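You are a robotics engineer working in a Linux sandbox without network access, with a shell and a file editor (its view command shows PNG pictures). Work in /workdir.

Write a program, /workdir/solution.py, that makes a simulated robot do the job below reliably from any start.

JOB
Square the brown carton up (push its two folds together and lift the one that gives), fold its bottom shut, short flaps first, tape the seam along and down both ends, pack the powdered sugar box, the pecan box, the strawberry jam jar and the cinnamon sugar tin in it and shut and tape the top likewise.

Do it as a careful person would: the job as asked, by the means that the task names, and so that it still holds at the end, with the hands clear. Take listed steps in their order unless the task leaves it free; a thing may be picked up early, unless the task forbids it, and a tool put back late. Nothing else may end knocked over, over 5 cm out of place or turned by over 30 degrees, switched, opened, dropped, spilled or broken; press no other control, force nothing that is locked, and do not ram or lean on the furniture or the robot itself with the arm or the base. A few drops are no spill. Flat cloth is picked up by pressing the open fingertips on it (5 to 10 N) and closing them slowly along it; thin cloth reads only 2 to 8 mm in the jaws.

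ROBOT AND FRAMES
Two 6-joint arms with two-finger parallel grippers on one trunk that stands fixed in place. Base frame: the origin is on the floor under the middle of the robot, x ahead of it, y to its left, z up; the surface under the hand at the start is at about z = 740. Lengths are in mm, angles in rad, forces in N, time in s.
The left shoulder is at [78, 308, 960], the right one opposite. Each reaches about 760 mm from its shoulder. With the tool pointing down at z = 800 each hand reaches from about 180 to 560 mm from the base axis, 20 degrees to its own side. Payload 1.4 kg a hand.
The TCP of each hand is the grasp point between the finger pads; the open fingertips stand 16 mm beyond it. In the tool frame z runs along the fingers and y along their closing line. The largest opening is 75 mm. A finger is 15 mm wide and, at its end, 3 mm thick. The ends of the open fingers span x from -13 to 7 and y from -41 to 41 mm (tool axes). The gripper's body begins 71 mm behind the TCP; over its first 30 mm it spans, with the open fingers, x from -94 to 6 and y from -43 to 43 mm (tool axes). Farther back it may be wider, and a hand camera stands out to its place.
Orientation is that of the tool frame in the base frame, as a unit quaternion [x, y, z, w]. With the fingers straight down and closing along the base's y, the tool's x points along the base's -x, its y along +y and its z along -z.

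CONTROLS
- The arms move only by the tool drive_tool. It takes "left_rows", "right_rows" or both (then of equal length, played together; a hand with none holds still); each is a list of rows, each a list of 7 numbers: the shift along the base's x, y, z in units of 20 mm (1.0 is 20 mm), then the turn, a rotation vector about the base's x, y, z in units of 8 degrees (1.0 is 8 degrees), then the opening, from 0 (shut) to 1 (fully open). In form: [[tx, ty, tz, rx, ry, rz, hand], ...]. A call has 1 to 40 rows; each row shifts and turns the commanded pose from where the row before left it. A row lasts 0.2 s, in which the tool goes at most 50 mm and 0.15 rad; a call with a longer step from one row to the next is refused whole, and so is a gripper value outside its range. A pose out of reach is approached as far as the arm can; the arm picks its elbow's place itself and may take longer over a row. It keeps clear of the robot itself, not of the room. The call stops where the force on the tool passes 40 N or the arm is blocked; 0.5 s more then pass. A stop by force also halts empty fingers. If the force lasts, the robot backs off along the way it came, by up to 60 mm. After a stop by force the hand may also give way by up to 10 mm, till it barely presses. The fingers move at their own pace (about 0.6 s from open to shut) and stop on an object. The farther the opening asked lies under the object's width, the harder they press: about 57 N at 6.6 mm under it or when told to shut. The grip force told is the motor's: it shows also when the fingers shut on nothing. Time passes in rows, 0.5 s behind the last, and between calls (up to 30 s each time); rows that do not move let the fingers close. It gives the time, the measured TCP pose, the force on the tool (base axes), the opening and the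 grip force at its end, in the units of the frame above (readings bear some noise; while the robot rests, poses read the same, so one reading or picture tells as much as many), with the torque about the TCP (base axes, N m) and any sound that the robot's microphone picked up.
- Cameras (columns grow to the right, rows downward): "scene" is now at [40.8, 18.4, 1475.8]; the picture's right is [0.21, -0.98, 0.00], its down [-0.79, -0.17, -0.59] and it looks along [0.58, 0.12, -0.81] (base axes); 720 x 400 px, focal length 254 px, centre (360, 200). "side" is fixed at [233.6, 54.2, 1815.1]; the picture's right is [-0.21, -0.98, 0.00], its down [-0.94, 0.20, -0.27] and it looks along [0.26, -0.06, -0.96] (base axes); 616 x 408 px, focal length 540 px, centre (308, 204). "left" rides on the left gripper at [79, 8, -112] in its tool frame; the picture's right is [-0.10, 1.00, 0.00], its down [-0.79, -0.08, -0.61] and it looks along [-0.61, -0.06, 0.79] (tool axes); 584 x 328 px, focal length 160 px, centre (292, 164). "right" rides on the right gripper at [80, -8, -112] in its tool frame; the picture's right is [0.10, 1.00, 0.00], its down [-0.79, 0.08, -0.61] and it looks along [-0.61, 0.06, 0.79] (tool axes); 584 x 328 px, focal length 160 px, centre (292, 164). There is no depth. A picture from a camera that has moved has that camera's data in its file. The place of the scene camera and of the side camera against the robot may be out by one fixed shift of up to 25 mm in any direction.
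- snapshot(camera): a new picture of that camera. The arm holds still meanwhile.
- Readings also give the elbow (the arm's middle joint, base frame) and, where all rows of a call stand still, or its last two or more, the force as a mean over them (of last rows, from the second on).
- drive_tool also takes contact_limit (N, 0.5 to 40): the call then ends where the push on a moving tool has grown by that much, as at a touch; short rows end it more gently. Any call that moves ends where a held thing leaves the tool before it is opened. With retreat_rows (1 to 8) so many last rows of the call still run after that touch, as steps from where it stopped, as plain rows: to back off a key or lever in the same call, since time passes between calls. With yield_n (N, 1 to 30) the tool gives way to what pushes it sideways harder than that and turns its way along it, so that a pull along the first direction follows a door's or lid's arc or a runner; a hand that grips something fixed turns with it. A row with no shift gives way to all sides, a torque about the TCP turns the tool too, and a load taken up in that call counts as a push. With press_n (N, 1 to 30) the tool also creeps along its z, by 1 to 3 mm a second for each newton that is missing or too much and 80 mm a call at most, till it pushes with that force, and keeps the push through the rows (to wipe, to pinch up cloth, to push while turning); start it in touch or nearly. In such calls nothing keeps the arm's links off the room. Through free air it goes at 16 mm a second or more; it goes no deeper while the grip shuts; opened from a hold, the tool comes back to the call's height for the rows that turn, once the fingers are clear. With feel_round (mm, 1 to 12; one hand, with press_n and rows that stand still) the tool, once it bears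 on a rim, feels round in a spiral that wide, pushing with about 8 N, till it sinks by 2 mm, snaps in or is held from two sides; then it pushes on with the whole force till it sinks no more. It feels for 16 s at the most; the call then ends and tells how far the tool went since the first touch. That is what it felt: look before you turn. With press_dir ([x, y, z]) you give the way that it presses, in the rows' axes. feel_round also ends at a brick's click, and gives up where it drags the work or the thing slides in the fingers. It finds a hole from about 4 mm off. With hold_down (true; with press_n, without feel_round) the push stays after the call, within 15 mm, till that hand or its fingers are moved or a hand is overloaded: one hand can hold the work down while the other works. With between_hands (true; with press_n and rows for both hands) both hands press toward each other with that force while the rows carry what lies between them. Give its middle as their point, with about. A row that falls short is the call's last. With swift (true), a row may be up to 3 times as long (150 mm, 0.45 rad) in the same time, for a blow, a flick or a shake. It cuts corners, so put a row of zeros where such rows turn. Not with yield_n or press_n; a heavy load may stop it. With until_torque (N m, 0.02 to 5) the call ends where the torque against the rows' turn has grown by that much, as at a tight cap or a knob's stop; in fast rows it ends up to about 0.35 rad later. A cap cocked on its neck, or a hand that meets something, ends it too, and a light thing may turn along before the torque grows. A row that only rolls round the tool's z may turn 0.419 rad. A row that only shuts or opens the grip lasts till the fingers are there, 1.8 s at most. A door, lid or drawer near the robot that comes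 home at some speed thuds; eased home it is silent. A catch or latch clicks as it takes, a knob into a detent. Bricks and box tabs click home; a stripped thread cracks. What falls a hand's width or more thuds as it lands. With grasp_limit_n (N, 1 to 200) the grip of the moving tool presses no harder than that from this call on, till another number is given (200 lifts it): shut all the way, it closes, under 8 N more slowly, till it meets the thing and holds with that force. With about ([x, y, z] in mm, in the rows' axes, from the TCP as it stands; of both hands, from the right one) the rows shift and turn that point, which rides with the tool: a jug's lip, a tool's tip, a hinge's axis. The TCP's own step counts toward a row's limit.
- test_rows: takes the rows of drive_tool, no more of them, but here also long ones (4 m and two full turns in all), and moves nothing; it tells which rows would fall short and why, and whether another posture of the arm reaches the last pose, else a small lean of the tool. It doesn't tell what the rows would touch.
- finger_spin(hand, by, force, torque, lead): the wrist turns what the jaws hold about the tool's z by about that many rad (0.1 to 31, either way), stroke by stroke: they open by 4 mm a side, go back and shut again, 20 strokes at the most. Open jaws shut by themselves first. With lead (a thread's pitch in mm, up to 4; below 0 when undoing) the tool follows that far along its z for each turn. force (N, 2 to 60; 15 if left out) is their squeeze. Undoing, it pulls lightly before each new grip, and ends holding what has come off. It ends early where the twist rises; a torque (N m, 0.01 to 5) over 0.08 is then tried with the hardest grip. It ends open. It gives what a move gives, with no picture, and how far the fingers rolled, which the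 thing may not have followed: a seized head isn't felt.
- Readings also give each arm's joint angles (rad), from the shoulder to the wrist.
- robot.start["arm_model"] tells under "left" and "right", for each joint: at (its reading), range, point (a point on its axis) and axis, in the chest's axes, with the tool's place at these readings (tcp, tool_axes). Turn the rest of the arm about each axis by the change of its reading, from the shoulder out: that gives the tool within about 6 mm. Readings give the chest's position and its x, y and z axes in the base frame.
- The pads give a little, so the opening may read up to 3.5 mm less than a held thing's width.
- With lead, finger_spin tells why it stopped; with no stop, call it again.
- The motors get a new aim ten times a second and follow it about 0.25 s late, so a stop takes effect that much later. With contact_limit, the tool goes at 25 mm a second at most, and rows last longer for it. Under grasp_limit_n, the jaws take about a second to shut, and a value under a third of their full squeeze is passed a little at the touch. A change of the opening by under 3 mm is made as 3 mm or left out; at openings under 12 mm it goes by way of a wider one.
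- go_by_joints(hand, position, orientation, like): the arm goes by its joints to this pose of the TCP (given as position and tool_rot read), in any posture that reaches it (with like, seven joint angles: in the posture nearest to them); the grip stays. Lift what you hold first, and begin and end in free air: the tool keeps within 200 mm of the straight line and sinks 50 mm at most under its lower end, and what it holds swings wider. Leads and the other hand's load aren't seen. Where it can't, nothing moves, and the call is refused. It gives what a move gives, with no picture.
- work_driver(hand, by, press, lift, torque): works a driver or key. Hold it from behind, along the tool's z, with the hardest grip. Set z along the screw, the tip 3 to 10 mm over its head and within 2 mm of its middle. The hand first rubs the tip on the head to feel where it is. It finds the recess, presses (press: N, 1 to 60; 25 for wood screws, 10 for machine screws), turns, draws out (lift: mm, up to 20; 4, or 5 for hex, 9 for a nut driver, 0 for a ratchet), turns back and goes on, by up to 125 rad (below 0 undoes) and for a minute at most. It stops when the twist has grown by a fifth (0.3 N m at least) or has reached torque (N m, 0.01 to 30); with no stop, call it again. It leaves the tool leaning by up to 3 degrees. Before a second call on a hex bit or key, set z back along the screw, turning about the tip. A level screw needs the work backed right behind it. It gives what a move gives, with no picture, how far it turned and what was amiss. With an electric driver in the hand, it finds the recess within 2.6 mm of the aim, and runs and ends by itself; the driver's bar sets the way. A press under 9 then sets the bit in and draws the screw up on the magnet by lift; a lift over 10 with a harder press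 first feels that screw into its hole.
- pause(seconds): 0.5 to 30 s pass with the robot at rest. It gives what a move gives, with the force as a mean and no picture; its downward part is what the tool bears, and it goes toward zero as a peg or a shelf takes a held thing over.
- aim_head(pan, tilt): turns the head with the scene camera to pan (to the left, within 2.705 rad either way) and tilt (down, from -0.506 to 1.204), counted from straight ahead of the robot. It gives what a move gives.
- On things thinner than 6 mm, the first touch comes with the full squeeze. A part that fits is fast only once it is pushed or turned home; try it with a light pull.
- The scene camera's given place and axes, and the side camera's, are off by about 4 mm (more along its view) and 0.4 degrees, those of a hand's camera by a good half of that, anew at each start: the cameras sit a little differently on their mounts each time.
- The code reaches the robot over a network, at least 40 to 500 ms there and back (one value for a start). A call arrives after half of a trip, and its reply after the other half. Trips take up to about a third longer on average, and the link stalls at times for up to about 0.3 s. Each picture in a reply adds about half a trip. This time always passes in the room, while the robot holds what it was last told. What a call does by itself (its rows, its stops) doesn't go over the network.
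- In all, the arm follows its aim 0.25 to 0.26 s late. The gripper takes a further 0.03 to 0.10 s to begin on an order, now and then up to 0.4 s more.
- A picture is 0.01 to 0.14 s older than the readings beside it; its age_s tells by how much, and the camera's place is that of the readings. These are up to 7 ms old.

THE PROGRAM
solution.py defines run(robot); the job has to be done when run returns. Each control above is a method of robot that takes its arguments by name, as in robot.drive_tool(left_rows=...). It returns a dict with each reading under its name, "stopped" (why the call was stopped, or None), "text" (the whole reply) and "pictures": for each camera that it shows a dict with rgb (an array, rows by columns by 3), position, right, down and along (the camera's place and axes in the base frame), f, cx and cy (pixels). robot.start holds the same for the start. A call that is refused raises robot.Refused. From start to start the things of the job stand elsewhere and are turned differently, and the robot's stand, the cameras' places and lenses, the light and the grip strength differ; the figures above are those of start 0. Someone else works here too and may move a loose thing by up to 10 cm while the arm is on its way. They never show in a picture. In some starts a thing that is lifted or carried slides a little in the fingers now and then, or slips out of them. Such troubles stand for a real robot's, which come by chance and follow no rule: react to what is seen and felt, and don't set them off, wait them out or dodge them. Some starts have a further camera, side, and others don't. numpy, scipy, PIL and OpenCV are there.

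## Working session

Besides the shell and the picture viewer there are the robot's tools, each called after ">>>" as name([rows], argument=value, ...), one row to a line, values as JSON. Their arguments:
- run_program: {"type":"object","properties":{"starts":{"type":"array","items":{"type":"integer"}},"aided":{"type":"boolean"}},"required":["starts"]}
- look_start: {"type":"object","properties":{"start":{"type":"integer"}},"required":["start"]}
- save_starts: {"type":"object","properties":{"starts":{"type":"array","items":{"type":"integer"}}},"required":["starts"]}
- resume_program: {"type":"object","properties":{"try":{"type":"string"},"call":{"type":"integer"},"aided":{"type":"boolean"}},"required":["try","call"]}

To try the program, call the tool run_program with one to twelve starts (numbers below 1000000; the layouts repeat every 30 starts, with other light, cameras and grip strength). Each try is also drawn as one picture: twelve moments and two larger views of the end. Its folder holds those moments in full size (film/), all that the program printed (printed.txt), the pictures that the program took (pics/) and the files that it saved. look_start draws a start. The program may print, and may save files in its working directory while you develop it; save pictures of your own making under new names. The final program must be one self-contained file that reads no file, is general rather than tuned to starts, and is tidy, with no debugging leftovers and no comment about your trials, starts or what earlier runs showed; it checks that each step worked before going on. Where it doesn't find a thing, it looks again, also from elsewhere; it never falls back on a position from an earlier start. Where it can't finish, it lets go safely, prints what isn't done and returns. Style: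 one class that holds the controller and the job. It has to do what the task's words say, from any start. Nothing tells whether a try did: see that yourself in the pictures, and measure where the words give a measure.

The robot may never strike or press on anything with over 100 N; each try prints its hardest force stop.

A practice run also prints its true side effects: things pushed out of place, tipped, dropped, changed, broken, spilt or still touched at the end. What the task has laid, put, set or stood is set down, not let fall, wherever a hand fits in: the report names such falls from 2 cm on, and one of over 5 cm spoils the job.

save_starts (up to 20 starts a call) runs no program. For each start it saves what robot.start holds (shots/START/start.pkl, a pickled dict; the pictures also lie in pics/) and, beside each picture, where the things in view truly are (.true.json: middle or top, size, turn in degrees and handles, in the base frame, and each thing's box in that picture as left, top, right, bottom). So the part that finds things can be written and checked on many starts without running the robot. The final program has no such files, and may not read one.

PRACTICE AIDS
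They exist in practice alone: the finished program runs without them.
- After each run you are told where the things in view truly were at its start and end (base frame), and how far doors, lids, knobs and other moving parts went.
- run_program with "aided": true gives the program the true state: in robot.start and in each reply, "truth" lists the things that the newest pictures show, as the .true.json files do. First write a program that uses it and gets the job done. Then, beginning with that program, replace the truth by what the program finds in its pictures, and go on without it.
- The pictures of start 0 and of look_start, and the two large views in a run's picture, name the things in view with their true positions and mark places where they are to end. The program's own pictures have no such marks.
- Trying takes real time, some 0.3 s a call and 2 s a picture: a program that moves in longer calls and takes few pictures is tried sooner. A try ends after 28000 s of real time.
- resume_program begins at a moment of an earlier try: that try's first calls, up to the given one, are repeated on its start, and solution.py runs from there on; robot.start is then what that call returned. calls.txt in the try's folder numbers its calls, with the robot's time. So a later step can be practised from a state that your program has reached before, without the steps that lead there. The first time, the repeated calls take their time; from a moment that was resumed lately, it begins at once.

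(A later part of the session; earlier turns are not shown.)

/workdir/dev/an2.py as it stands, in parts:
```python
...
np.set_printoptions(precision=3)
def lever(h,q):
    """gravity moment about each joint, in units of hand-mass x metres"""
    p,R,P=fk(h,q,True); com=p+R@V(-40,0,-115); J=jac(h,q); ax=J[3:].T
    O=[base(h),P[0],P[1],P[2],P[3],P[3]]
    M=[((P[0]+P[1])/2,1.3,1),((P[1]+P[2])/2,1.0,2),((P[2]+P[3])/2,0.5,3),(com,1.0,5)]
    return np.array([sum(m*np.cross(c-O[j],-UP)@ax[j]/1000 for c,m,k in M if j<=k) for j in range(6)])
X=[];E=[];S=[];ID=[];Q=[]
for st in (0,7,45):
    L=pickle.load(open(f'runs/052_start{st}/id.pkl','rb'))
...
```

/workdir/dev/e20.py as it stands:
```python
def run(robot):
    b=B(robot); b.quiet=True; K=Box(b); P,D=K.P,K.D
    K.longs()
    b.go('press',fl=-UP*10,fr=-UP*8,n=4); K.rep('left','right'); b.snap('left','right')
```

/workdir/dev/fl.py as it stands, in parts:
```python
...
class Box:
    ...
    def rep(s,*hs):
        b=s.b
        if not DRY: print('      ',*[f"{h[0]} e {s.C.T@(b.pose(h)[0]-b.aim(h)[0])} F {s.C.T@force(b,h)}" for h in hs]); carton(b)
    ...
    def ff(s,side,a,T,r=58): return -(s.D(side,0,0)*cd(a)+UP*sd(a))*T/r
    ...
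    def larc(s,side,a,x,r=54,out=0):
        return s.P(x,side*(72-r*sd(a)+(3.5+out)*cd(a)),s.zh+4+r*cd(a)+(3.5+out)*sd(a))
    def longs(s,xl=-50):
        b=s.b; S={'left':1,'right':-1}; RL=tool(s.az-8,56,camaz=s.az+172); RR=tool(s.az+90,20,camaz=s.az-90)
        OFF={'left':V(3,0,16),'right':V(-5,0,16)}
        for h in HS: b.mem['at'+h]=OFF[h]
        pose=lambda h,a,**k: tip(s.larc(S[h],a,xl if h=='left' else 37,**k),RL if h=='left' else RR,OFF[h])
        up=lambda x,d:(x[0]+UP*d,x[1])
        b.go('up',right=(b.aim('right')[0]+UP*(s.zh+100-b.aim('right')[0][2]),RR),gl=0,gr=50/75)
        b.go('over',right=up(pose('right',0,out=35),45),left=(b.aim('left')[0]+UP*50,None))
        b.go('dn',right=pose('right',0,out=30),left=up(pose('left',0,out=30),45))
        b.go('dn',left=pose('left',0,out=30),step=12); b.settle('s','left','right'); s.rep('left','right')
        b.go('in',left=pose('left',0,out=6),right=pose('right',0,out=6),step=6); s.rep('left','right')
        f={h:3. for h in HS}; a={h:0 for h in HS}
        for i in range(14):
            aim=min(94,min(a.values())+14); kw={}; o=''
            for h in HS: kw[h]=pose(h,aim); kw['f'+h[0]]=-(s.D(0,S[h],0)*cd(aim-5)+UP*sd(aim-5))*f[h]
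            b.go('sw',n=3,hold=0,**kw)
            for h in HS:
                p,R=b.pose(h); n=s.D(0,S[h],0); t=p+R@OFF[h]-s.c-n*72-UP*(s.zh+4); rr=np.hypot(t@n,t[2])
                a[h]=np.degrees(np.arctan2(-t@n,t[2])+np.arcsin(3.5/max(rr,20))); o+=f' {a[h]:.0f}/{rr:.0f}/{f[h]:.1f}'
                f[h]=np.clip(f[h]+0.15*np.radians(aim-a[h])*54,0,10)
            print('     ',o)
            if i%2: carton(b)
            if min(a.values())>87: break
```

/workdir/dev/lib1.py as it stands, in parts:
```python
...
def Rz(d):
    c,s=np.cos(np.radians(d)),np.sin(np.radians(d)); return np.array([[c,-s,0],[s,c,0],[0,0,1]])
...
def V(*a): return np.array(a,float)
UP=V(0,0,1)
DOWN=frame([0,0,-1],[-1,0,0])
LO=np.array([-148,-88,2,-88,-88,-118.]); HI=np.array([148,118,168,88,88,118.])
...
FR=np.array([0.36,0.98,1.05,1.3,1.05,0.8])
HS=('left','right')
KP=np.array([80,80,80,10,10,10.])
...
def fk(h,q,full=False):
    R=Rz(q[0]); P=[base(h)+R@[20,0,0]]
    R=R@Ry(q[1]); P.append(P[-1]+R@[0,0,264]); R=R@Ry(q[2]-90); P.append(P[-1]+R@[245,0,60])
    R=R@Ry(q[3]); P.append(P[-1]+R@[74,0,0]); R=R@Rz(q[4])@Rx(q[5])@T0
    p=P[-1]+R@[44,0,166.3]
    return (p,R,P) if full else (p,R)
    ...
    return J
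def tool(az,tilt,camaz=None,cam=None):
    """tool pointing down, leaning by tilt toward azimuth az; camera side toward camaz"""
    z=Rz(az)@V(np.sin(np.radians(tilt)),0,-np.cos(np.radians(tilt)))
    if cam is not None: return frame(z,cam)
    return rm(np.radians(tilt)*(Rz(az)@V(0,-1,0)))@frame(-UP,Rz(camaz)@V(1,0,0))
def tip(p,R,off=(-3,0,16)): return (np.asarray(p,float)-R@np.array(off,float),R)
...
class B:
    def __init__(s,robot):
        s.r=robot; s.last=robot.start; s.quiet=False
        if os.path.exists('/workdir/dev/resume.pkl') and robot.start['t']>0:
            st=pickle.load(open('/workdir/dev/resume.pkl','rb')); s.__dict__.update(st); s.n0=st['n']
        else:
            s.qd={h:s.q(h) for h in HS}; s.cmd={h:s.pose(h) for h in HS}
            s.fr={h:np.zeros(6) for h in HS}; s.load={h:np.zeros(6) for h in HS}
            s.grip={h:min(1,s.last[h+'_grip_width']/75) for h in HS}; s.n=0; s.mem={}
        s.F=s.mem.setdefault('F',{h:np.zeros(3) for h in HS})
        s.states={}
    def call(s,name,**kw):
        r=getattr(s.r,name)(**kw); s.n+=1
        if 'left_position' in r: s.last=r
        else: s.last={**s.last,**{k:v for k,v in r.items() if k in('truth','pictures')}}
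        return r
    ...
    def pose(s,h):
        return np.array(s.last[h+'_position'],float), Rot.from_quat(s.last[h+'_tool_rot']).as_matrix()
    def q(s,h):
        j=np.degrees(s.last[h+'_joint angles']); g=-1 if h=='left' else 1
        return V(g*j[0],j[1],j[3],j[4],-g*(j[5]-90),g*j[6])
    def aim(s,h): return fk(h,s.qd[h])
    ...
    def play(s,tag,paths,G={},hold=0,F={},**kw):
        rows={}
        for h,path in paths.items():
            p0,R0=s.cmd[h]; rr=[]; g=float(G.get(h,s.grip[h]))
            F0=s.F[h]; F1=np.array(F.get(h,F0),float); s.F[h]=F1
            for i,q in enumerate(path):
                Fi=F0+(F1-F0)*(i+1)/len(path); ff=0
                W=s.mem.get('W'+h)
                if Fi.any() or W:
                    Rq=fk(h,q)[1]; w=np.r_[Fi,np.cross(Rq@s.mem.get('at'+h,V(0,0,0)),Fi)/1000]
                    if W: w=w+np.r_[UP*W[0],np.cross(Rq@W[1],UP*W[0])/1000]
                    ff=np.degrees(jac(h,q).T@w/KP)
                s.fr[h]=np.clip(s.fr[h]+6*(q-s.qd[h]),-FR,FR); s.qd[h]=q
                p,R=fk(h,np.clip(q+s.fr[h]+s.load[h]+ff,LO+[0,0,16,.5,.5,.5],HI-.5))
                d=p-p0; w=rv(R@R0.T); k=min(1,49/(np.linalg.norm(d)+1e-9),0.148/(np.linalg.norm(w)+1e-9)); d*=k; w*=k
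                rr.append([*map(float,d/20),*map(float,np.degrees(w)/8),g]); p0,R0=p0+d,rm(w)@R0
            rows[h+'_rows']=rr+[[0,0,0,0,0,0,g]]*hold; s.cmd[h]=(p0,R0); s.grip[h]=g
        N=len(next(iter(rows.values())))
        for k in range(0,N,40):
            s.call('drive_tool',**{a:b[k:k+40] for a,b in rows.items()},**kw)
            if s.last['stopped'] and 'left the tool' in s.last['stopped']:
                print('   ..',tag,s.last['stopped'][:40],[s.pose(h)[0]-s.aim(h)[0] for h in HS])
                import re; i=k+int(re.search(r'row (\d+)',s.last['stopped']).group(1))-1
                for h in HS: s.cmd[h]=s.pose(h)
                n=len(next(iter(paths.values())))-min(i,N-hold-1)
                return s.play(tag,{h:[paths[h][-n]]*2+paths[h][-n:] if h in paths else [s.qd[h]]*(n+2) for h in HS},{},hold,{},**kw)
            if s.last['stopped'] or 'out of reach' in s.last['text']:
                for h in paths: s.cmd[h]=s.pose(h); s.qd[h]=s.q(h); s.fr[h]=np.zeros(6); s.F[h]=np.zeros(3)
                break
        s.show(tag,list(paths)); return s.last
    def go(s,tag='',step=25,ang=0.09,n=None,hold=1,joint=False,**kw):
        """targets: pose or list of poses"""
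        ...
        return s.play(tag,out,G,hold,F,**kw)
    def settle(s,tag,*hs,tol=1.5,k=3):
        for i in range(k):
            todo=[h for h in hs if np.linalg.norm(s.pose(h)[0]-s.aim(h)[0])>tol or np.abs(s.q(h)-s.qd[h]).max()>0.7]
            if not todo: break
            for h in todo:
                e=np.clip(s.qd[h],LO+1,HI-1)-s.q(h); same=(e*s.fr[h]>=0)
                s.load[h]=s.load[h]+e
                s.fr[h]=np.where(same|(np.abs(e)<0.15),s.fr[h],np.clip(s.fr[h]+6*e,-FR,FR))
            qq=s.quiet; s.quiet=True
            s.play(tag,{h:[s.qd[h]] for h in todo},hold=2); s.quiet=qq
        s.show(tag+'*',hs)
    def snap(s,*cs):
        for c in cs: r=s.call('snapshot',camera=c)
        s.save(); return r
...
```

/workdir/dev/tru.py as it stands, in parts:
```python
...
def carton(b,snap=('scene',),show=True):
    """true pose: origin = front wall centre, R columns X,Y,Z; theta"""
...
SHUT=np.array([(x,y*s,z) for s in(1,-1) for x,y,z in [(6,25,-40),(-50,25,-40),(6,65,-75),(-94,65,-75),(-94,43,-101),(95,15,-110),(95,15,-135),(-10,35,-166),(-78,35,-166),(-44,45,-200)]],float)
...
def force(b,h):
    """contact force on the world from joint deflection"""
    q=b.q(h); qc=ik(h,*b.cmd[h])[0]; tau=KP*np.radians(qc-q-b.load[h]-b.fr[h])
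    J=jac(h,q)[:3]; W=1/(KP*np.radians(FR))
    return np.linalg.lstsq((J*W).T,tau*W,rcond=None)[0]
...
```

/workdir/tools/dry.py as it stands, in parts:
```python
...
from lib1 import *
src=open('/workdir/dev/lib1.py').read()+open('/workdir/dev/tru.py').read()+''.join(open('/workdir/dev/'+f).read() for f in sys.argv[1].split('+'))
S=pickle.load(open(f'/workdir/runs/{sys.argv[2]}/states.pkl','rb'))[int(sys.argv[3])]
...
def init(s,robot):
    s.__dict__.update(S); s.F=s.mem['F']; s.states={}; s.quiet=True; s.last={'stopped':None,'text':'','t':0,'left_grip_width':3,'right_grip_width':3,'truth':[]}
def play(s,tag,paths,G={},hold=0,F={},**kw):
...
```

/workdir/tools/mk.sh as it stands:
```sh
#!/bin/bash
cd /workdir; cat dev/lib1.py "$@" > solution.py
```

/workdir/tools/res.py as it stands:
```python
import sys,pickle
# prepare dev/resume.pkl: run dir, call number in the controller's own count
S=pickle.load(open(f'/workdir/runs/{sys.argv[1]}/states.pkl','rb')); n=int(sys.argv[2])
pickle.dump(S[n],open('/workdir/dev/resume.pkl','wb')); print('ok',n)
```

```bash
cd /workdir
python3 - <<'E'
s=open('dev/lib1.py').read()
s=s.replace("def tool(az,","""def lever(h,q):
    p,R,P=fk(h,q,True); ax=Rz(q[0])[:,1]
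    M=[((P[0]+P[1])/2,1.3),((P[1]+P[2])/2,1.0),((P[2]+P[3])/2,0.5),(p+R@V(-40,0,-115),1.0)]
    return V(0,*[sum(m*np.cross(c-P[j],-UP)@ax for c,m in M[j:])/1000 for j in range(3)],0,0)
def fric(h,q,tau=0):
    L=lever(h,q)
    return V(.33,.77,.26,1.23,1,.89)+V(0,.95,1.45,2.25,0,0)*np.abs(L-tau/9.8),V(0,-.35*L[1],-.1,0,0,0)
def tool(az,""",1)
s=s.replace("s.__dict__.update(st); s.n0=st['n']","""s.__dict__.update(st); s.n0=st['n']
            if 'v2' not in s.mem: s.fr={h:np.sign(s.fr[h]) for h in HS}; s.load={h:np.zeros(6) for h in HS}""")
s=s.replace("        s.states={}\n","        s.states={}; s.mem['v2']=1; s.ff=s.mem.setdefault('ff',{h:np.zeros(6) for h in HS})\n")
s=s.replace("Fi=F0+(F1-F0)*(i+1)/len(path); ff=0","Fi=F0+(F1-F0)*(i+1)/len(path); ff=np.zeros(6)")
s=s.replace("""s.fr[h]=np.clip(s.fr[h]+6*(q-s.qd[h]),-FR,FR); s.qd[h]=q
                p,R=fk(h,np.clip(q+s.fr[h]+s.load[h]+ff,""","""s.fr[h]=np.clip(s.fr[h]+(q-s.qd[h]+0.3*(ff-s.ff[h]))/0.12,-1,1); s.ff[h]=ff
                s.load[h]=s.load[h]*np.exp(-np.abs(q-s.qd[h])/2); s.qd[h]=q; f,sag=fric(h,q,np.radians(ff)*KP)
                p,R=fk(h,np.clip(q+s.fr[h]*f+sag+s.load[h]+ff,""")
i=s.index("                e=np.clip(s.qd[h],LO+1"); j=s.index("            qq=s.quiet")
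s=s[:i]+"""                e=np.clip(s.qd[h],LO+1,HI-1)-s.q(h); big=np.abs(e)>0.15; same=e*s.fr[h]>0.9*np.abs(e)
                s.load[h]=np.where(big,np.where(same,s.load[h]+e,0),s.load[h]); s.fr[h]=np.where(big,np.sign(e),s.fr[h])
"""+s[j:]
s=s.replace("def settle(s,tag,*hs,tol=1.5,k=3)","def settle(s,tag,*hs,tol=2,k=3)")
open('dev/lib1.py','w').write(s)
s=open('dev/tru.py').read()
s=s.replace("tau=KP*np.radians(qc-q-b.load[h]-b.fr[h])","f,sag=fric(h,q,np.radians(b.ff[h])*KP); tau=KP*np.radians(qc-q-b.load[h]-b.fr[h]*f-sag)")
open('dev/tru.py','w').write(s)
s=open('dev/fl.py').read()
s=s.replace("def longs(s,xl=-50)","def longs(s,xl=-12)")
open('dev/fl.py','w').write(s)
s=open('tools/dry.py').read()
s=s.replace("s.states={};","s.states={}; s.ff={h:np.zeros(6) for h in HS};")
open('tools/dry.py','w').write(s)
E
python3 tools/dry.py fl.py+e20.py 049_start0 202 444.5 -222.8 -58 918 nolong | grep -v '^   '; tools/mk.sh dev/tru.py dev/fl.py dev/e20.py; python3 tools/res.py 049_start0 202
```

```text
up     r: ik 15 box 70 ; l: ik 32 box 166 ; 
over   l: ik 33 box 169 ; r: ik 16 box 100 ; 
dn     l: ik -8 box 106 ; r: ik 17 box 81 ; 
dn     l: ik 4 box 66 ; 
in     l: ik 18 box 61 ; r: ik 26 box 73 ; 
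sw     l: ik 24 box 60 ; r: ik 27 box 68 ; hh 29 rail/rail
sw     l: ik 28 box 57 ; r: ik 27 box 64 ; hh 24 rail/rail
sw     l: ik 31 box 53 ; r: ik 28 box 58 ; hh 14 finger/rail
sw     l: ik 34 box 49 ; r: ik 30 box 52 ; hh 10 finger/rail
sw     l: ik 37 box 45 ; r: ik 31 box 46 ; hh 8 finger/rail
sw     l: ik 40 box 42 ; r: ik 34 box 40 ; hh 7 finger/rail
sw     l: ik 42 box 37 ; r: ik 36 box 34 ; hh 7 finger/rail
press  l: ik 43 box 37 ; r: ik 38 box 34 ; hh 7 finger/rail
ok 202
```

```bash
cd /workdir; python3 - <<'E'
s=open('dev/fl.py').read()
s=s.replace("RL=tool(s.az-8,56,camaz=s.az+172)","RL=tool(s.az-5,62,camaz=s.az+175)")
s=s.replace(""",left=(b.aim('left')[0]+UP*50,None))
        b.go('dn',right=pose('right',0,out=30),left=up(pose('left',0,out=30),45))
        b.go('dn',left=pose('left',0,out=30),step=12); b.settle('s','left','right'); s.rep('left','right')""",""",left=tip(s.larc(1,0,-170,out=28),RL,OFF['left']))
        b.go('dn',right=pose('right',0,out=30),left=pose('left',0,out=25)); s.rep('left','right')""")
open('dev/fl.py','w').write(s)
E
python3 tools/dry.py fl.py+e20.py 049_start0 202 444.5 -222.8 -58 918 | grep -v '^   ' | head -5; tools/mk.sh dev/tru.py dev/fl.py dev/e20.py
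```

```text
up     r: ik 15 box 19 ; l: ik 32 box 145 ; 
over   l: ik 35 box 77 ; r: ik 16 box 31 ; 
dn     l: ik 37 box 16 ; r: ik 17 box 17 ; 
in     l: ik 37 box -1 finger/back; r: ik 26 box 9 finger/front; 
sw     l: ik 41 box -2 finger/back; r: ik 27 box 2 finger/front; hh 38 rail/rail
```

>>> resume_program(try="runs/049_start0", call=202, aided=true)

```text
start 0: the program ran to its end; ended at 357 s after 30 calls; force stops 0; side effects: brunch carton back bottom is still touched; brunch carton front bottom is still touched; picture: runs/055_start0/film.png
truly, at the start (base frame, mm): brown carton middle [454.0, -240.0, 742.0], turned -102.0 degrees; powdered sugar box middle [575.0, 171.0, 762.0], turned -152.0 degrees; brown carton inside top [405.0, -230.0, 813.0], turned -102.0 degrees; pecan box middle [491.0, 125.0, 760.0], turned -152.0 degrees; strawberry jam jar middle [622.0, 85.0, 766.0], turned -152.0 degrees; cinnamon sugar tin middle [538.0, 39.0, 764.0], turned -152.0 degrees; brown carton front bottom flap middle [364.0, -221.0, 742.0], turned to 0.0 degrees (shut 90.0, open 0.0); brown carton left bottom flap middle [374.0, -193.0, 748.0], turned to 0.0 degrees (shut 90.0, open 0.0); brown carton back bottom flap middle [335.0, -358.0, 751.0], turned to 0.0 degrees (shut 90.0, open 0.0); brown carton left wall middle [460.0, -211.0, 748.0], turned to 2.0 degrees (shut 90.0, open 0.0); brown carton back wall middle [424.0, -377.0, 751.0], turned to 178.0 degrees (shut 90.0, open 0.0); brown carton left top flap middle [545.0, -229.0, 748.0], turned to 0.0 degrees (shut 90.0, open 0.0); brown carton front top flap middle [543.0, -260.0, 742.0], turned to 0.0 degrees (shut 90.0, open 0.0); yellow napkin middle [486.0, 499.0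, 764.0], its own corners [[453.0, 529.0, 741.0], [474.0, 381.0, 745.0], [515.0, 525.0, 799.0], [494.0, 623.0, 729.0]], 22% lying open; brown carton back top flap middle [514.0, -396.0, 751.0], turned to 0.0 degrees (shut 90.0, open 0.0); red tape gun middle [509.0, -581.0, 769.0], turned 13.0 degrees
truly, at the end (base frame, mm): brown carton middle [440.0, -230.0, 866.0], turned -47.0 degrees; powdered sugar box middle [575.0, 171.0, 762.0], turned -152.0 degrees; pecan box middle [491.0, 125.0, 760.0], turned -152.0 degrees; strawberry jam jar middle [622.0, 85.0, 766.0], turned -152.0 degrees; cinnamon sugar tin middle [538.0, 39.0, 764.0], turned -152.0 degrees; brown carton front bottom flap middle [445.0, -226.0, 957.0], turned to 10.1 degrees (shut 90.0, open 0.0); brown carton left bottom flap middle [449.0, -136.0, 919.0], turned to 87.1 degrees (shut 90.0, open 0.0); brown carton back bottom flap middle [530.0, -156.0, 944.0], turned to 50.4 degrees (shut 90.0, open 0.0); brown carton right bottom flap middle [541.0, -231.0, 919.0], turned to 88.6 degrees (shut 90.0, open 0.0); brown carton left wall middle [426.0, -109.0, 866.0], turned to 87.5 degrees (shut 90.0, open 0.0); brown carton back wall middle [550.0, -137.0, 865.0], turned to 92.5 degrees (shut 90.0, open 0.0); brown carton front top flap middle [438.0, -233.0, 775.0], turned to -5.0 degrees (shut 90.0, open 0.0); brown carton left top flap middle [426.0, -109.0, 778.0], turned to -0.0 degrees (shut 90.0, open 0.0); red tape gun middle [509.0, -581.0, 769.0], turned 13.0 degrees; carton leaflet middle [807.0, -213.0, 873.0], turned -90.0 degrees; toppings tray middle [556.0, 106.0, 746.0], turned -152.0 degrees
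truly, parts that move: brown carton front bottom flap turns from 90 (shut) to 0 (open) degrees: 0 at the start, -1.3 to 26.1 on the way, 10.1 at the end; brown carton left bottom flap turns from 90 (shut) to 0 (open) degrees: 0 at the start, 0 to 90 on the way, 87.1 at the end; brown carton back bottom flap turns from 90 (shut) to 0 (open) degrees: 0 at the start, 0 to 50.7 on the way, 50.4 at the end; brown carton left wall turns from 90 (shut) to 0 (open) degrees: 2 at the start, 2 to 88.3 on the way, 87.5 at the end; brown carton back wall turns from 90 (shut) to 0 (open) degrees: 178 at the start, 91.7 to 178 on the way, 92.5 at the end; brown carton left top flap turns from 90 (shut) to 0 (open) degrees: 0 at the start, 0 to 0 on the way, -0 at the end; brown carton front top flap turns from 90 (shut) to 0 (open) degrees: 0 at the start, -6.1 to 1.6 on the way, -5 at the end; brown carton back top flap turns from 90 (shut) to 0 (open) degrees: 0 at the start, -0.9 to 10.7 on the way, 10.6 at the end
   ~#203 th 87 c [ 444.5 -222.8  866.4] Xaz -58 up [   0. -100.   -0.] lB=86 rB=87 res0 
       l e [-0.1  0.8  0.2] F [ 0.4 -0.1 -0.2] r e [ 0.2 -2.7 -1.2] F [-0.3  0.3  0.1]
   ~#207 th 87 c [ 444.5 -222.8  866.3] Xaz -58 up [  -0. -100.   -0.] lB=86 rB=87 res0 
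       l e [-0.1  1.8 -0.9] F [-0.1 -0.2  0.1] r e [-0.2 -1.7 -2.8] F [-0.2 -0.1  1. ]
   ~#209 th 87 c [ 444.5 -222.8  866.3] Xaz -58 up [  -0. -100.   -0.] lB=86 rB=87 res0 
       14/54/3.0 15/54/3.0
       17/54/3.0 26/55/2.9
   ~#212 th 88 c [ 451.  -222.4  866.3] Xaz -51 up [  -0. -100.    0.] bB=13 fB=16 lB=86 rB=87 res0 
       19/54/4.6 29/55/3.2
       22/54/6.2 31/52/3.4
   ~#215 th 88 c [ 450.6 -222.8  866.3] Xaz -51 up [  -0. -100.    0.] bB=14 fB=21 lB=86 rB=87 res1 
       30/55/7.9 31/51/3.7
       43/54/8.6 37/42/4.3
   ~#218 th 88 c [ 450.1 -223.2  866.3] Xaz -51 up [   0. -100.   -0.] bB=42 fB=25 lB=86 rB=88 res1 
       50/52/8.8 43/39/5.3
#220 sw l t347 p [ 429.1 -195.7  941.2] e [ 0.2  0.1 -0.6] dq [0. 0. 0. 0. 0. 0.] F [ 1.4 -1.2  0.2] w 0.0 stopped in row 3 (left hand): the arm was blocked; the commanded pose is now the measured one
#220 sw r t347 p [ 432.  -279.6  960.9] e [-0.2  0.6 -0.2] dq [0. 0. 0. 0. 0. 0.] F [ 1.1  0.3 -0.7] w 49.9 stopped in row 3 (left hand): the arm was blocked; the commanded pose is now the measured one
       86/74/9.0 63/49/6.5
   ~#221 th 87 c [ 484.5 -191.7  866.4] Xaz -47 up [   0. -100.   -0.] bB=49 fB=10 lB=90 rB=89 res1 
       85/63/4.8 78/45/5.7
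       86/55/3.6 88/41/5.5
   ~#224 th 87 c [ 493.  -185.6  866. ] Xaz -47 up [   0. -100.   -0.] bB=50 fB=10 lB=87 rB=89 bT=9 fT=-5 res0 
       86/52/4.5 94/39/6.1
       87/52/5.7 94/39/6.1
   ~#227 th 87 c [ 494.5 -184.3  865.9] Xaz -47 up [  -0. -100.   -0.] bB=50 fB=10 lB=87 rB=89 bT=10 fT=-6 res1 
       87/52/6.7 94/39/6.1
#229 press l t356 p [ 450.9 -191.7  941.5] e [ 0.4  0.2 -0. ] dq [0. 0. 0. 0. 0. 0.] F [-0.6  1.8  2.4] w 0.0 stopped in row 5 (left hand): the arm was blocked (hand on something outside); the commanded pose is now the measured one
#229 press r t356 p [ 425.5 -274.1  936.5] e [-0.   0.2  0.2] dq [0. 0. 0. 0. 0. 0.] F [-1.5 -1.3  3. ] w 49.9 stopped in row 5 (left hand): the arm was blocked (hand on something outside); the commanded pose is now the measured one
       l e [ 0.   0.5 -0. ] F [ 0.9  0.1 -0.8] r e [-0.2  0.1  0.2] F [-0.   0.1 -0.9]
   ~#230 th 88 c [ 495.1 -183.7  865.9] Xaz -47 up [   0. -100.   -1.] bB=50 fB=10 lB=87 rB=89 bT=11 fT=-6 res0
```

```bash
cd /workdir
cat > dev/e23.py <<'E'
def run(robot):
    b=B(robot); b.quiet=True; Z=[[0,0,0,0,0,0,0]]
    def pr(tag,**kw):
        r=b.call('drive_tool',**kw); print(tag,'t',r['t'],b.pose('left')[0],r['left_ft_force'],r['stopped'],[l[:300] for l in r['text'].split('\n') if not l.startswith(('t:','left_','right_','chest','head'))])
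    R=tool(-58,58,camaz=122)
    b.go('m',left=tip((440,-215,800),R),right=(V(300,-480,960),DOWN),gl=0,joint=True); b.go('m',left=tip((440,-215,748),R),step=8)
    for n in (6,10,14,18,22):
        pr(n,left_rows=Z*5,press_n=n,press_dir=[0,0,-1],hold_down=True)
    pr('other',right_rows=[[1,0,0,0,0,0,1]]*3)
    pr('slide',left_rows=[[0,0.2,0,0,0,0,0]]*5,press_n=12,press_dir=[0,0,-1],hold_down=True)
    pr('still',left_rows=Z*3)
    pr('up',left_rows=[[0,0,1,0,0,0,0]]*2)
    pr('up',left_rows=[[0,0,1,0,0,0,0]]*2)
    robot.aim_head(pan=-2.6,tilt=-0.5)
E
tools/mk.sh dev/tru.py dev/e23.py
```

```text
(no output)
```

>>> run_program(starts=[0], aided=true)

```text
start 0: the program ran to its end; ended at 27 s after 13 calls; force stops 0; side effects: none; picture: runs/056_start0/film.png
truly, at the start (base frame, mm): brown carton middle [454.0, -240.0, 742.0], turned -102.0 degrees; powdered sugar box middle [575.0, 171.0, 762.0], turned -152.0 degrees; brown carton inside top [405.0, -230.0, 813.0], turned -102.0 degrees; pecan box middle [491.0, 125.0, 760.0], turned -152.0 degrees; strawberry jam jar middle [622.0, 85.0, 766.0], turned -152.0 degrees; cinnamon sugar tin middle [538.0, 39.0, 764.0], turned -152.0 degrees; brown carton front bottom flap middle [364.0, -221.0, 742.0], turned to 0.0 degrees (shut 90.0, open 0.0); brown carton left bottom flap middle [374.0, -193.0, 748.0], turned to 0.0 degrees (shut 90.0, open 0.0); brown carton back bottom flap middle [335.0, -358.0, 751.0], turned to 0.0 degrees (shut 90.0, open 0.0); brown carton left wall middle [460.0, -211.0, 748.0], turned to 2.0 degrees (shut 90.0, open 0.0); brown carton back wall middle [424.0, -377.0, 751.0], turned to 178.0 degrees (shut 90.0, open 0.0); brown carton left top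 flap middle [545.0, -229.0, 748.0], turned to 0.0 degrees (shut 90.0, open 0.0); brown carton front top flap middle [543.0, -260.0, 742.0], turned to 0.0 degrees (shut 90.0, open 0.0); yellow napkin middle [486.0, 499.0, 764.0], its own corners [[453.0, 529.0, 741.0], [474.0, 381.0, 745.0], [515.0, 525.0, 799.0], [494.0, 623.0, 729.0]], 22% lying open; brown carton back top flap middle [514.0, -396.0, 751.0], turned to 0.0 degrees (shut 90.0, open 0.0); red tape gun middle [509.0, -581.0, 769.0], turned 13.0 degrees
truly, at the end (base frame, mm): brown carton middle [454.0, -241.0, 742.0], turned -102.0 degrees; powdered sugar box middle [575.0, 171.0, 762.0], turned -152.0 degrees; brown carton inside top [405.0, -230.0, 813.0], turned -102.0 degrees; pecan box middle [491.0, 125.0, 760.0], turned -152.0 degrees; strawberry jam jar middle [622.0, 85.0, 766.0], turned -152.0 degrees; cinnamon sugar tin middle [538.0, 39.0, 764.0], turned -152.0 degrees; brown carton left wall middle [460.0, -211.0, 748.0], turned to 2.0 degrees (shut 90.0, open 0.0); brown carton left bottom flap middle [374.0, -193.0, 748.0], turned to 0.0 degrees (shut 90.0, open 0.0); brown carton front bottom flap middle [364.0, -221.0, 742.0], turned to 0.0 degrees (shut 90.0, open 0.0); brown carton left top flap middle [545.0, -229.0, 748.0], turned to 0.0 degrees (shut 90.0, open 0.0); brown carton front top flap middle [543.0, -260.0, 742.0], turned to 0.0 degrees (shut 90.0, open 0.0); brown carton back wall middle [424.0, -377.0, 751.0], turned to 178.0 degrees (shut 90.0, open 0.0); brown carton back bottom flap middle [335.0, -358.0, 751.0], turned to 0.0 degrees (shut 90.0, open 0.0); brown carton back top flap middle [514.0, -396.0, 751.0], turned to 0.0 degrees (shut 90.0, open 0.0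); red tape gun middle [509.0, -581.0, 769.0], turned 13.0 degrees; toppings tray middle [556.0, 106.0, 746.0], turned -152.0 degrees
truly, parts that move: brown carton front bottom flap turns from 90 (shut) to 0 (open) degrees: 0 at the start, 0 to 0 on the way, 0 at the end; brown carton left bottom flap turns from 90 (shut) to 0 (open) degrees: 0 at the start, 0 to 0 on the way, 0 at the end; brown carton back bottom flap turns from 90 (shut) to 0 (open) degrees: 0 at the start, 0 to 0 on the way, 0 at the end; brown carton left wall turns from 90 (shut) to 0 (open) degrees: 2 at the start, 2 to 2 on the way, 2 at the end; brown carton back wall turns from 90 (shut) to 0 (open) degrees: 178 at the start, 178 to 178 on the way, 178 at the end; brown carton left top flap turns from 90 (shut) to 0 (open) degrees: 0 at the start, 0 to 0 on the way, 0 at the end; brown carton front top flap turns from 90 (shut) to 0 (open) degrees: 0 at the start, 0 to 0 on the way, 0 at the end; brown carton back top flap turns from 90 (shut) to 0 (open) degrees: 0 at the start, 0 to 0 on the way, 0 at the end
6 t 11.7 [ 432.1 -211.5  771.4] [-7.6, 10.2, 10.9] None ["left joints allow a turn about the tool's z of: [1.92, -2.094]"]
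10 t 13.3 [ 433.1 -212.2  770.8] [-9.4, 12.2, 12.7] None ["left joints allow a turn about the tool's z of: [1.92, -2.094]"]
14 t 14.9 [ 434.2 -213.5  770.2] [-10.2, 13.8, 15.8] None ["left joints allow a turn about the tool's z of: [1.92, -2.094]"]
18 t 16.5 [ 434.8 -215.3  769.7] [-10.3, 13.9, 20.4] None ["left joints allow a turn about the tool's z of: [1.92, -2.094]"]
22 t 18.1 [ 436.6 -216.2  769.3] [-11.2, 15.0, 24.2] None ["left joints allow a turn about the tool's z of: [1.92, -2.094]"]
other t 19.3 [ 436.8 -216.3  769.3] [-10.5, 15.7, 23.7] None ["right joints allow a turn about the tool's z of: [2.618, -1.571]"]
slide t 20.9 [ 438.5 -212.4  779. ] [-0.5, -3.4, 16.0] None ["left joints allow a turn about the tool's z of: [1.92, -2.094]"]
still t 22.2 [ 438.4 -212.5  779.1] [-0.5, -3.5, 15.1] None ["left joints allow a turn about the tool's z of: [1.92, -2.094]"]
up t 23.2 [ 435.2 -208.   783.6] [5.2, -8.5, -1.6] None ["left joints allow a turn about the tool's z of: [1.92, -2.094]"]
up t 24.2 [ 429.1 -194.7  797.4] [4.0, -5.3, -3.7] None ["left joints allow a turn about the tool's z of: [1.92, -2.094]"]
```

```bash
cd /workdir; cat > dev/e23.py <<'E'
def run(robot):
    b=B(robot); b.quiet=True; K=Box(b); P=K.P; Z=[[0,0,0,0,0,0,0]]
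    def st(tag):
        p,R=b.pose('left'); print(tag,'t',b.last['t'],'tip',K.C.T@(p+R@V(7,0,16)-K.c),'tilt',round(np.degrees(np.arccos(-R[2,2]))),'off',b.cmd['left'][0]-p,b.last['left_ft_force'],b.last['stopped'])
    R=tool(K.az,58,camaz=K.az+180); b.mem['atleft']=V(7,0,16); T=lambda z: tip(P(-92,0,z),R,V(7,0,16))
    b.go('m',right=(V(330,-420,1000),tool(0,30,camaz=180)),gl=0); b.go('m',left=T(960)); b.go('m',left=T(921),step=8); st('touch')
    for n in (5,7,9,11,13,16):
        b.go('p',fl=-UP*n,n=4,press_n=n,press_dir=[0,0,-1],hold_down=True); st(n)
        if b.last['stopped']: break
    b.go('other',right=(V(350,-420,1000),None)); st('other')
    b.go('both',right=(V(330,-420,1000),None),gl=0); st('both')
    b.snap('left'); carton(b)
    robot.aim_head(pan=-2.6,tilt=-0.5)
E
tools/mk.sh dev/tru.py dev/fl.py dev/e23.py; python3 tools/res.py 049_start0 202
```

```text
ok 202
```

>>> resume_program(try="runs/049_start0", call=202, aided=true)

```text
start 0: the program ran to its end; ended at 350 s after 15 calls; force stops 0; side effects: none; picture: runs/057_start0/film.png
truly, at the start (base frame, mm): brown carton middle [454.0, -240.0, 742.0], turned -102.0 degrees; powdered sugar box middle [575.0, 171.0, 762.0], turned -152.0 degrees; brown carton inside top [405.0, -230.0, 813.0], turned -102.0 degrees; pecan box middle [491.0, 125.0, 760.0], turned -152.0 degrees; strawberry jam jar middle [622.0, 85.0, 766.0], turned -152.0 degrees; cinnamon sugar tin middle [538.0, 39.0, 764.0], turned -152.0 degrees; brown carton front bottom flap middle [364.0, -221.0, 742.0], turned to 0.0 degrees (shut 90.0, open 0.0); brown carton left bottom flap middle [374.0, -193.0, 748.0], turned to 0.0 degrees (shut 90.0, open 0.0); brown carton back bottom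 flap middle [335.0, -358.0, 751.0], turned to 0.0 degrees (shut 90.0, open 0.0); brown carton left wall middle [460.0, -211.0, 748.0], turned to 2.0 degrees (shut 90.0, open 0.0); brown carton back wall middle [424.0, -377.0, 751.0], turned to 178.0 degrees (shut 90.0, open 0.0); brown carton left top flap middle [545.0, -229.0, 748.0], turned to 0.0 degrees (shut 90.0, open 0.0); brown carton front top flap middle [543.0, -260.0, 742.0], turned to 0.0 degrees (shut 90.0, open 0.0); yellow napkin middle [486.0, 499.0, 764.0], its own corners [[453.0, 529.0, 741.0], [474.0, 381.0, 745.0], [515.0, 525.0, 799.0], [494.0, 623.0, 729.0]], 22% lying open; brown carton back top flap middle [514.0, -396.0, 751.0], turned to 0.0 degrees (shut 90.0, open 0.0); red tape gun middle [509.0, -581.0, 769.0], turned 13.0 degrees
truly, at the end (base frame, mm): brown carton middle [331.0, -452.0, 866.0], turned 2.0 degrees; powdered sugar box middle [575.0, 171.0, 762.0], turned -152.0 degrees; brown carton inside top [329.0, -380.0, 916.0], turned 2.0 degrees; pecan box middle [491.0, 125.0, 760.0], turned -152.0 degrees; strawberry jam jar middle [622.0, 85.0, 766.0], turned -152.0 degrees; cinnamon sugar tin middle [538.0, 39.0, 764.0], turned -152.0 degrees; brown carton front bottom flap middle [331.0, -452.0, 958.0], turned to -1.5 degrees (shut 90.0, open 0.0); brown carton left bottom flap middle [266.0, -383.0, 921.0], turned to 85.3 degrees (shut 90.0, open 0.0); brown carton right bottom flap middle [398.0, -376.0, 920.0], turned to 86.9 degrees (shut 90.0, open 0.0); brown carton back bottom flap middle [333.0, -308.0, 958.0], turned to 0.6 degrees (shut 90.0, open 0.0); brown carton left wall middle [230.0, -382.0, 866.0], turned to 87.2 degrees (shut 90.0, open 0.0); brown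 carton back wall middle [333.0, -308.0, 866.0], turned to 92.8 degrees (shut 90.0, open 0.0); brown carton right wall middle [434.0, -377.0, 866.0], turned to 87.2 degrees (shut 90.0, open 0.0); brown carton front top flap middle [331.0, -451.0, 775.0], turned to 0.4 degrees (shut 90.0, open 0.0); brown carton back top flap middle [333.0, -308.0, 775.0], turned to 0.4 degrees (shut 90.0, open 0.0); brown carton left top flap middle [230.0, -382.0, 779.0], turned to -0.0 degrees (shut 90.0, open 0.0)
truly, parts that move: brown carton front bottom flap turns from 90 (shut) to 0 (open) degrees: 0 at the start, -1.5 to 0 on the way, -1.5 at the end; brown carton left bottom flap turns from 90 (shut) to 0 (open) degrees: 0 at the start, 0 to 85.5 on the way, 85.3 at the end; brown carton back bottom flap turns from 90 (shut) to 0 (open) degrees: 0 at the start, 0 to 0.6 on the way, 0.6 at the end; brown carton left wall turns from 90 (shut) to 0 (open) degrees: 2 at the start, 2 to 87.3 on the way, 87.2 at the end; brown carton back wall turns from 90 (shut) to 0 (open) degrees: 178 at the start, 92.7 to 178 on the way, 92.8 at the end; brown carton left top flap turns from 90 (shut) to 0 (open) degrees: 0 at the start, 0 to 0 on the way, -0 at the end; brown carton front top flap turns from 90 (shut) to 0 (open) degrees: 0 at the start, 0 to 0.4 on the way, 0.4 at the end; brown carton back top flap turns from 90 (shut) to 0 (open) degrees: 0 at the start, 0 to 0.5 on the way, 0.4 at the end
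   ~#203 th 87 c [ 444.5 -222.8  866.4] Xaz -58 up [   0. -100.   -0.] lB=86 rB=87 res0 
touch t 335.1 tip [-93.3  -0.9 921. ] tilt 58 off [ -0.   -0.2 -15. ] [1.1, -0.3, 3.2] None
5 t 336.7 tip [-120.5   -4.2  864.7] tilt 49 off [-5.   7.4 -5.7] [0.0, 0.2, 2.6] None
7 t 338.4 tip [-135.    -5.8  831.3] tilt 45 off [-3.5  6.1 13.5] [-0.2, -0.2, 3.6] None
9 t 340.0 tip [-151.4   -7.6  793.6] tilt 40 off [-1.6  4.  37.5] [1.2, 0.3, 4.0] None
11 t 341.6 tip [-166.7   -9.3  753.6] tilt 37 off [-0.6  3.1 64.7] [-0.2, -0.3, 3.5] None
13 t 343.2 tip [-167.8   -9.3  742.7] tilt 36 off [-8.1 12.9 63.9] [-3.7, 4.7, 17.0] None
16 t 344.8 tip [-168.5  -10.1  741.6] tilt 36 off [-20.9  30.9  47.6] [-7.0, 10.3, 21.3] None
other t 345.9 tip [-168.4  -10.2  741.7] tilt 36 off [-20.9  30.9  47.5] [-6.6, 9.0, 19.7] None
both t 346.9 tip [-168.3  -10.   741.8] tilt 36 off [-21.   30.7  48.1] [-6.9, 9.3, 19.4] None
   ~#216 th 87 c [ 332.  -379.7  866.4] Xaz 2 up [   0. -100.   -0.] lB=85 rB=87 res1
```

```bash
cd /workdir; python3 - <<'E'
s=open('dev/e23.py').read()
s=s.replace("b.go('m',right=(V(330,-420,1000),tool(0,30,camaz=180)),gl=0);","b.go('up',right=(b.aim('right')[0]*V(1,1,0)+UP*1020,tool(K.az+90,20,camaz=K.az-90))); b.go('m',right=(V(330,-420,1030),tool(0,30,camaz=180)),gl=0); carton(b);").replace('-420,1000','-420,1030')
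open('dev/e23.py','w').write(s)
E
python3 tools/dry.py fl.py+e23.py 049_start0 202 444.5 -222.8 -58 918 2>&1 | head -5;tools/mk.sh dev/tru.py dev/fl.py dev/e23.py
```

```text
up     r: ik 15 box 19 ; 
m      r: ik 24 box 31 ; l: ik 32 box 145 ; 
m      l: ik 36 box 52 ; 
m      l: ik 67 box 14 finger/lw; 
Traceback (most recent call last):
```

>>> resume_program(try="runs/049_start0", call=202, aided=true)

```text
start 0: the program ran to its end; ended at 352 s after 17 calls; force stops 0; side effects: brunch carton left is still touched; brunch carton left bottom is still touched; brunch carton left top is still touched; brunch carton right bottom is still touched; picture: runs/058_start0/film.png
truly, at the start (base frame, mm): brown carton middle [454.0, -240.0, 742.0], turned -102.0 degrees; powdered sugar box middle [575.0, 171.0, 762.0], turned -152.0 degrees; brown carton inside top [405.0, -230.0, 813.0], turned -102.0 degrees; pecan box middle [491.0, 125.0, 760.0], turned -152.0 degrees; strawberry jam jar middle [622.0, 85.0, 766.0], turned -152.0 degrees; cinnamon sugar tin middle [538.0, 39.0, 764.0], turned -152.0 degrees; brown carton front bottom flap middle [364.0, -221.0, 742.0], turned to 0.0 degrees (shut 90.0, open 0.0); brown carton left bottom flap middle [374.0, -193.0, 748.0], turned to 0.0 degrees (shut 90.0, open 0.0); brown carton back bottom flap middle [335.0, -358.0, 751.0], turned to 0.0 degrees (shut 90.0, open 0.0); brown carton left wall middle [460.0, -211.0, 748.0], turned to 2.0 degrees (shut 90.0, open 0.0); brown carton back wall middle [424.0, -377.0, 751.0], turned to 178.0 degrees (shut 90.0, open 0.0); brown carton left top flap middle [545.0, -229.0, 748.0], turned to 0.0 degrees (shut 90.0, open 0.0); brown carton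 front top flap middle [543.0, -260.0, 742.0], turned to 0.0 degrees (shut 90.0, open 0.0); yellow napkin middle [486.0, 499.0, 764.0], its own corners [[453.0, 529.0, 741.0], [474.0, 381.0, 745.0], [515.0, 525.0, 799.0], [494.0, 623.0, 729.0]], 22% lying open; brown carton back top flap middle [514.0, -396.0, 751.0], turned to 0.0 degrees (shut 90.0, open 0.0); red tape gun middle [509.0, -581.0, 769.0], turned 13.0 degrees
truly, at the end (base frame, mm): brown carton middle [305.0, -122.0, 893.0], turned -55.0 degrees; powdered sugar box middle [575.0, 171.0, 762.0], turned -152.0 degrees; brown carton inside top [346.0, -50.0, 919.0], turned -55.0 degrees; pecan box middle [491.0, 125.0, 760.0], turned -152.0 degrees; strawberry jam jar middle [622.0, 85.0, 766.0], turned -152.0 degrees; cinnamon sugar tin middle [538.0, 39.0, 764.0], turned -152.0 degrees; brown carton left top flap middle [369.0, -99.0, 760.0], turned to 3.1 degrees (shut 90.0, open 0.0); brown carton left wall middle [333.0, -37.0, 810.0], turned to 86.8 degrees (shut 90.0, open 0.0); brown carton left bottom flap middle [329.0, -29.0, 827.0], turned to 165.8 degrees (shut 90.0, open 0.0); brown carton front top flap middle [342.0, -186.0, 839.0], turned to 0.0 degrees (shut 90.0, open 0.0); brown carton back top flap middle [466.0, -114.0, 839.0], turned to 0.8 degrees (shut 90.0, open 0.0); brown carton back wall middle [430.0, -50.0, 892.0], turned to 93.2 degrees (shut 90.0, open 0.0); brown carton right top flap middle [437.0, -196.0, 923.0], turned to 0.2 degrees (shut 90.0, open 0.0); brown carton right bottom flap middle [382.0, -100.0, 970.0], turned to 128.6 degrees (shut 90.0, open 0.0); brown carton front bottom flap middle [268.0, -59.0, 946.0], turned to -1.3 degrees (shut 90.0, open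 0.0); brown carton back bottom flap middle [392.0, 14.0, 946.0], turned to 0.6 degrees (shut 90.0, open 0.0)
truly, parts that move: brown carton front bottom flap turns from 90 (shut) to 0 (open) degrees: 0 at the start, -1.3 to 0 on the way, -1.3 at the end; brown carton left bottom flap turns from 90 (shut) to 0 (open) degrees: 0 at the start, 0 to 165.8 on the way, 165.8 at the end; brown carton back bottom flap turns from 90 (shut) to 0 (open) degrees: 0 at the start, 0 to 0.6 on the way, 0.6 at the end; brown carton left wall turns from 90 (shut) to 0 (open) degrees: 2 at the start, 2 to 87.3 on the way, 86.8 at the end; brown carton back wall turns from 90 (shut) to 0 (open) degrees: 178 at the start, 92.7 to 178 on the way, 93.2 at the end; brown carton left top flap turns from 90 (shut) to 0 (open) degrees: 0 at the start, 0 to 3.7 on the way, 3.1 at the end; brown carton front top flap turns from 90 (shut) to 0 (open) degrees: 0 at the start, 0 to 0.3 on the way, 0 at the end; brown carton back top flap turns from 90 (shut) to 0 (open) degrees: 0 at the start, 0 to 0.8 on the way, 0.8 at the end
   ~#203 th 87 c [ 444.5 -222.8  866.4] Xaz -58 up [   0. -100.   -0.] lB=86 rB=87 res0 
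   ~#206 th 87 c [ 444.5 -222.7  866.3] Xaz -58 up [  -0. -100.    0.] lB=86 rB=87 res1 
touch t 337.0 tip [-89.6   0.1 926.9] tilt 59 off [ -2.7   2.1 -20.7] [0.0, 0.7, 3.2] None
5 t 338.6 tip [-105.6   -2.2  892.7] tilt 53 off [-13.9  18.2 -33.2] [-0.5, -0.8, 2.4] None
7 t 340.2 tip [-125.7   -3.7  856.9] tilt 48 off [ -9.8  12.3 -11.9] [0.0, 0.7, 5.9] None
9 t 341.9 tip [-133.6   -4.7  833.3] tilt 45 off [-12.7  16.5  -1.8] [0.1, 0.1, 6.0] None
11 t 343.5 tip [-142.9   -5.5  806.8] tilt 42 off [-15.2  20.   12. ] [-2.8, 3.1, 6.5] None
13 t 345.1 tip [-128.2   -3.6  799.7] tilt 46 off [-32.1  41.3   7.7] [-2.5, 1.5, 8.8] None
16 t 346.8 tip [-141.6   -5.9  763.6] tilt 42 off [-37.6  50.1  26. ] [-3.5, 2.5, 13.3] None
other t 347.8 tip [-141.4   -5.9  762.8] tilt 42 off [-37.7  50.3  26.8] [-4.7, 6.1, 15.7] None
both t 348.8 tip [-141.1   -6.2  762.7] tilt 42 off [-37.5  50.5  27.6] [-4.3, 6.4, 16.8] None
   ~#218 th 87 c [367.4 -86.  892.5] Xaz -55 up [ 81. -59.  -4.] lB=166 rB=128 lT=3 res1
```

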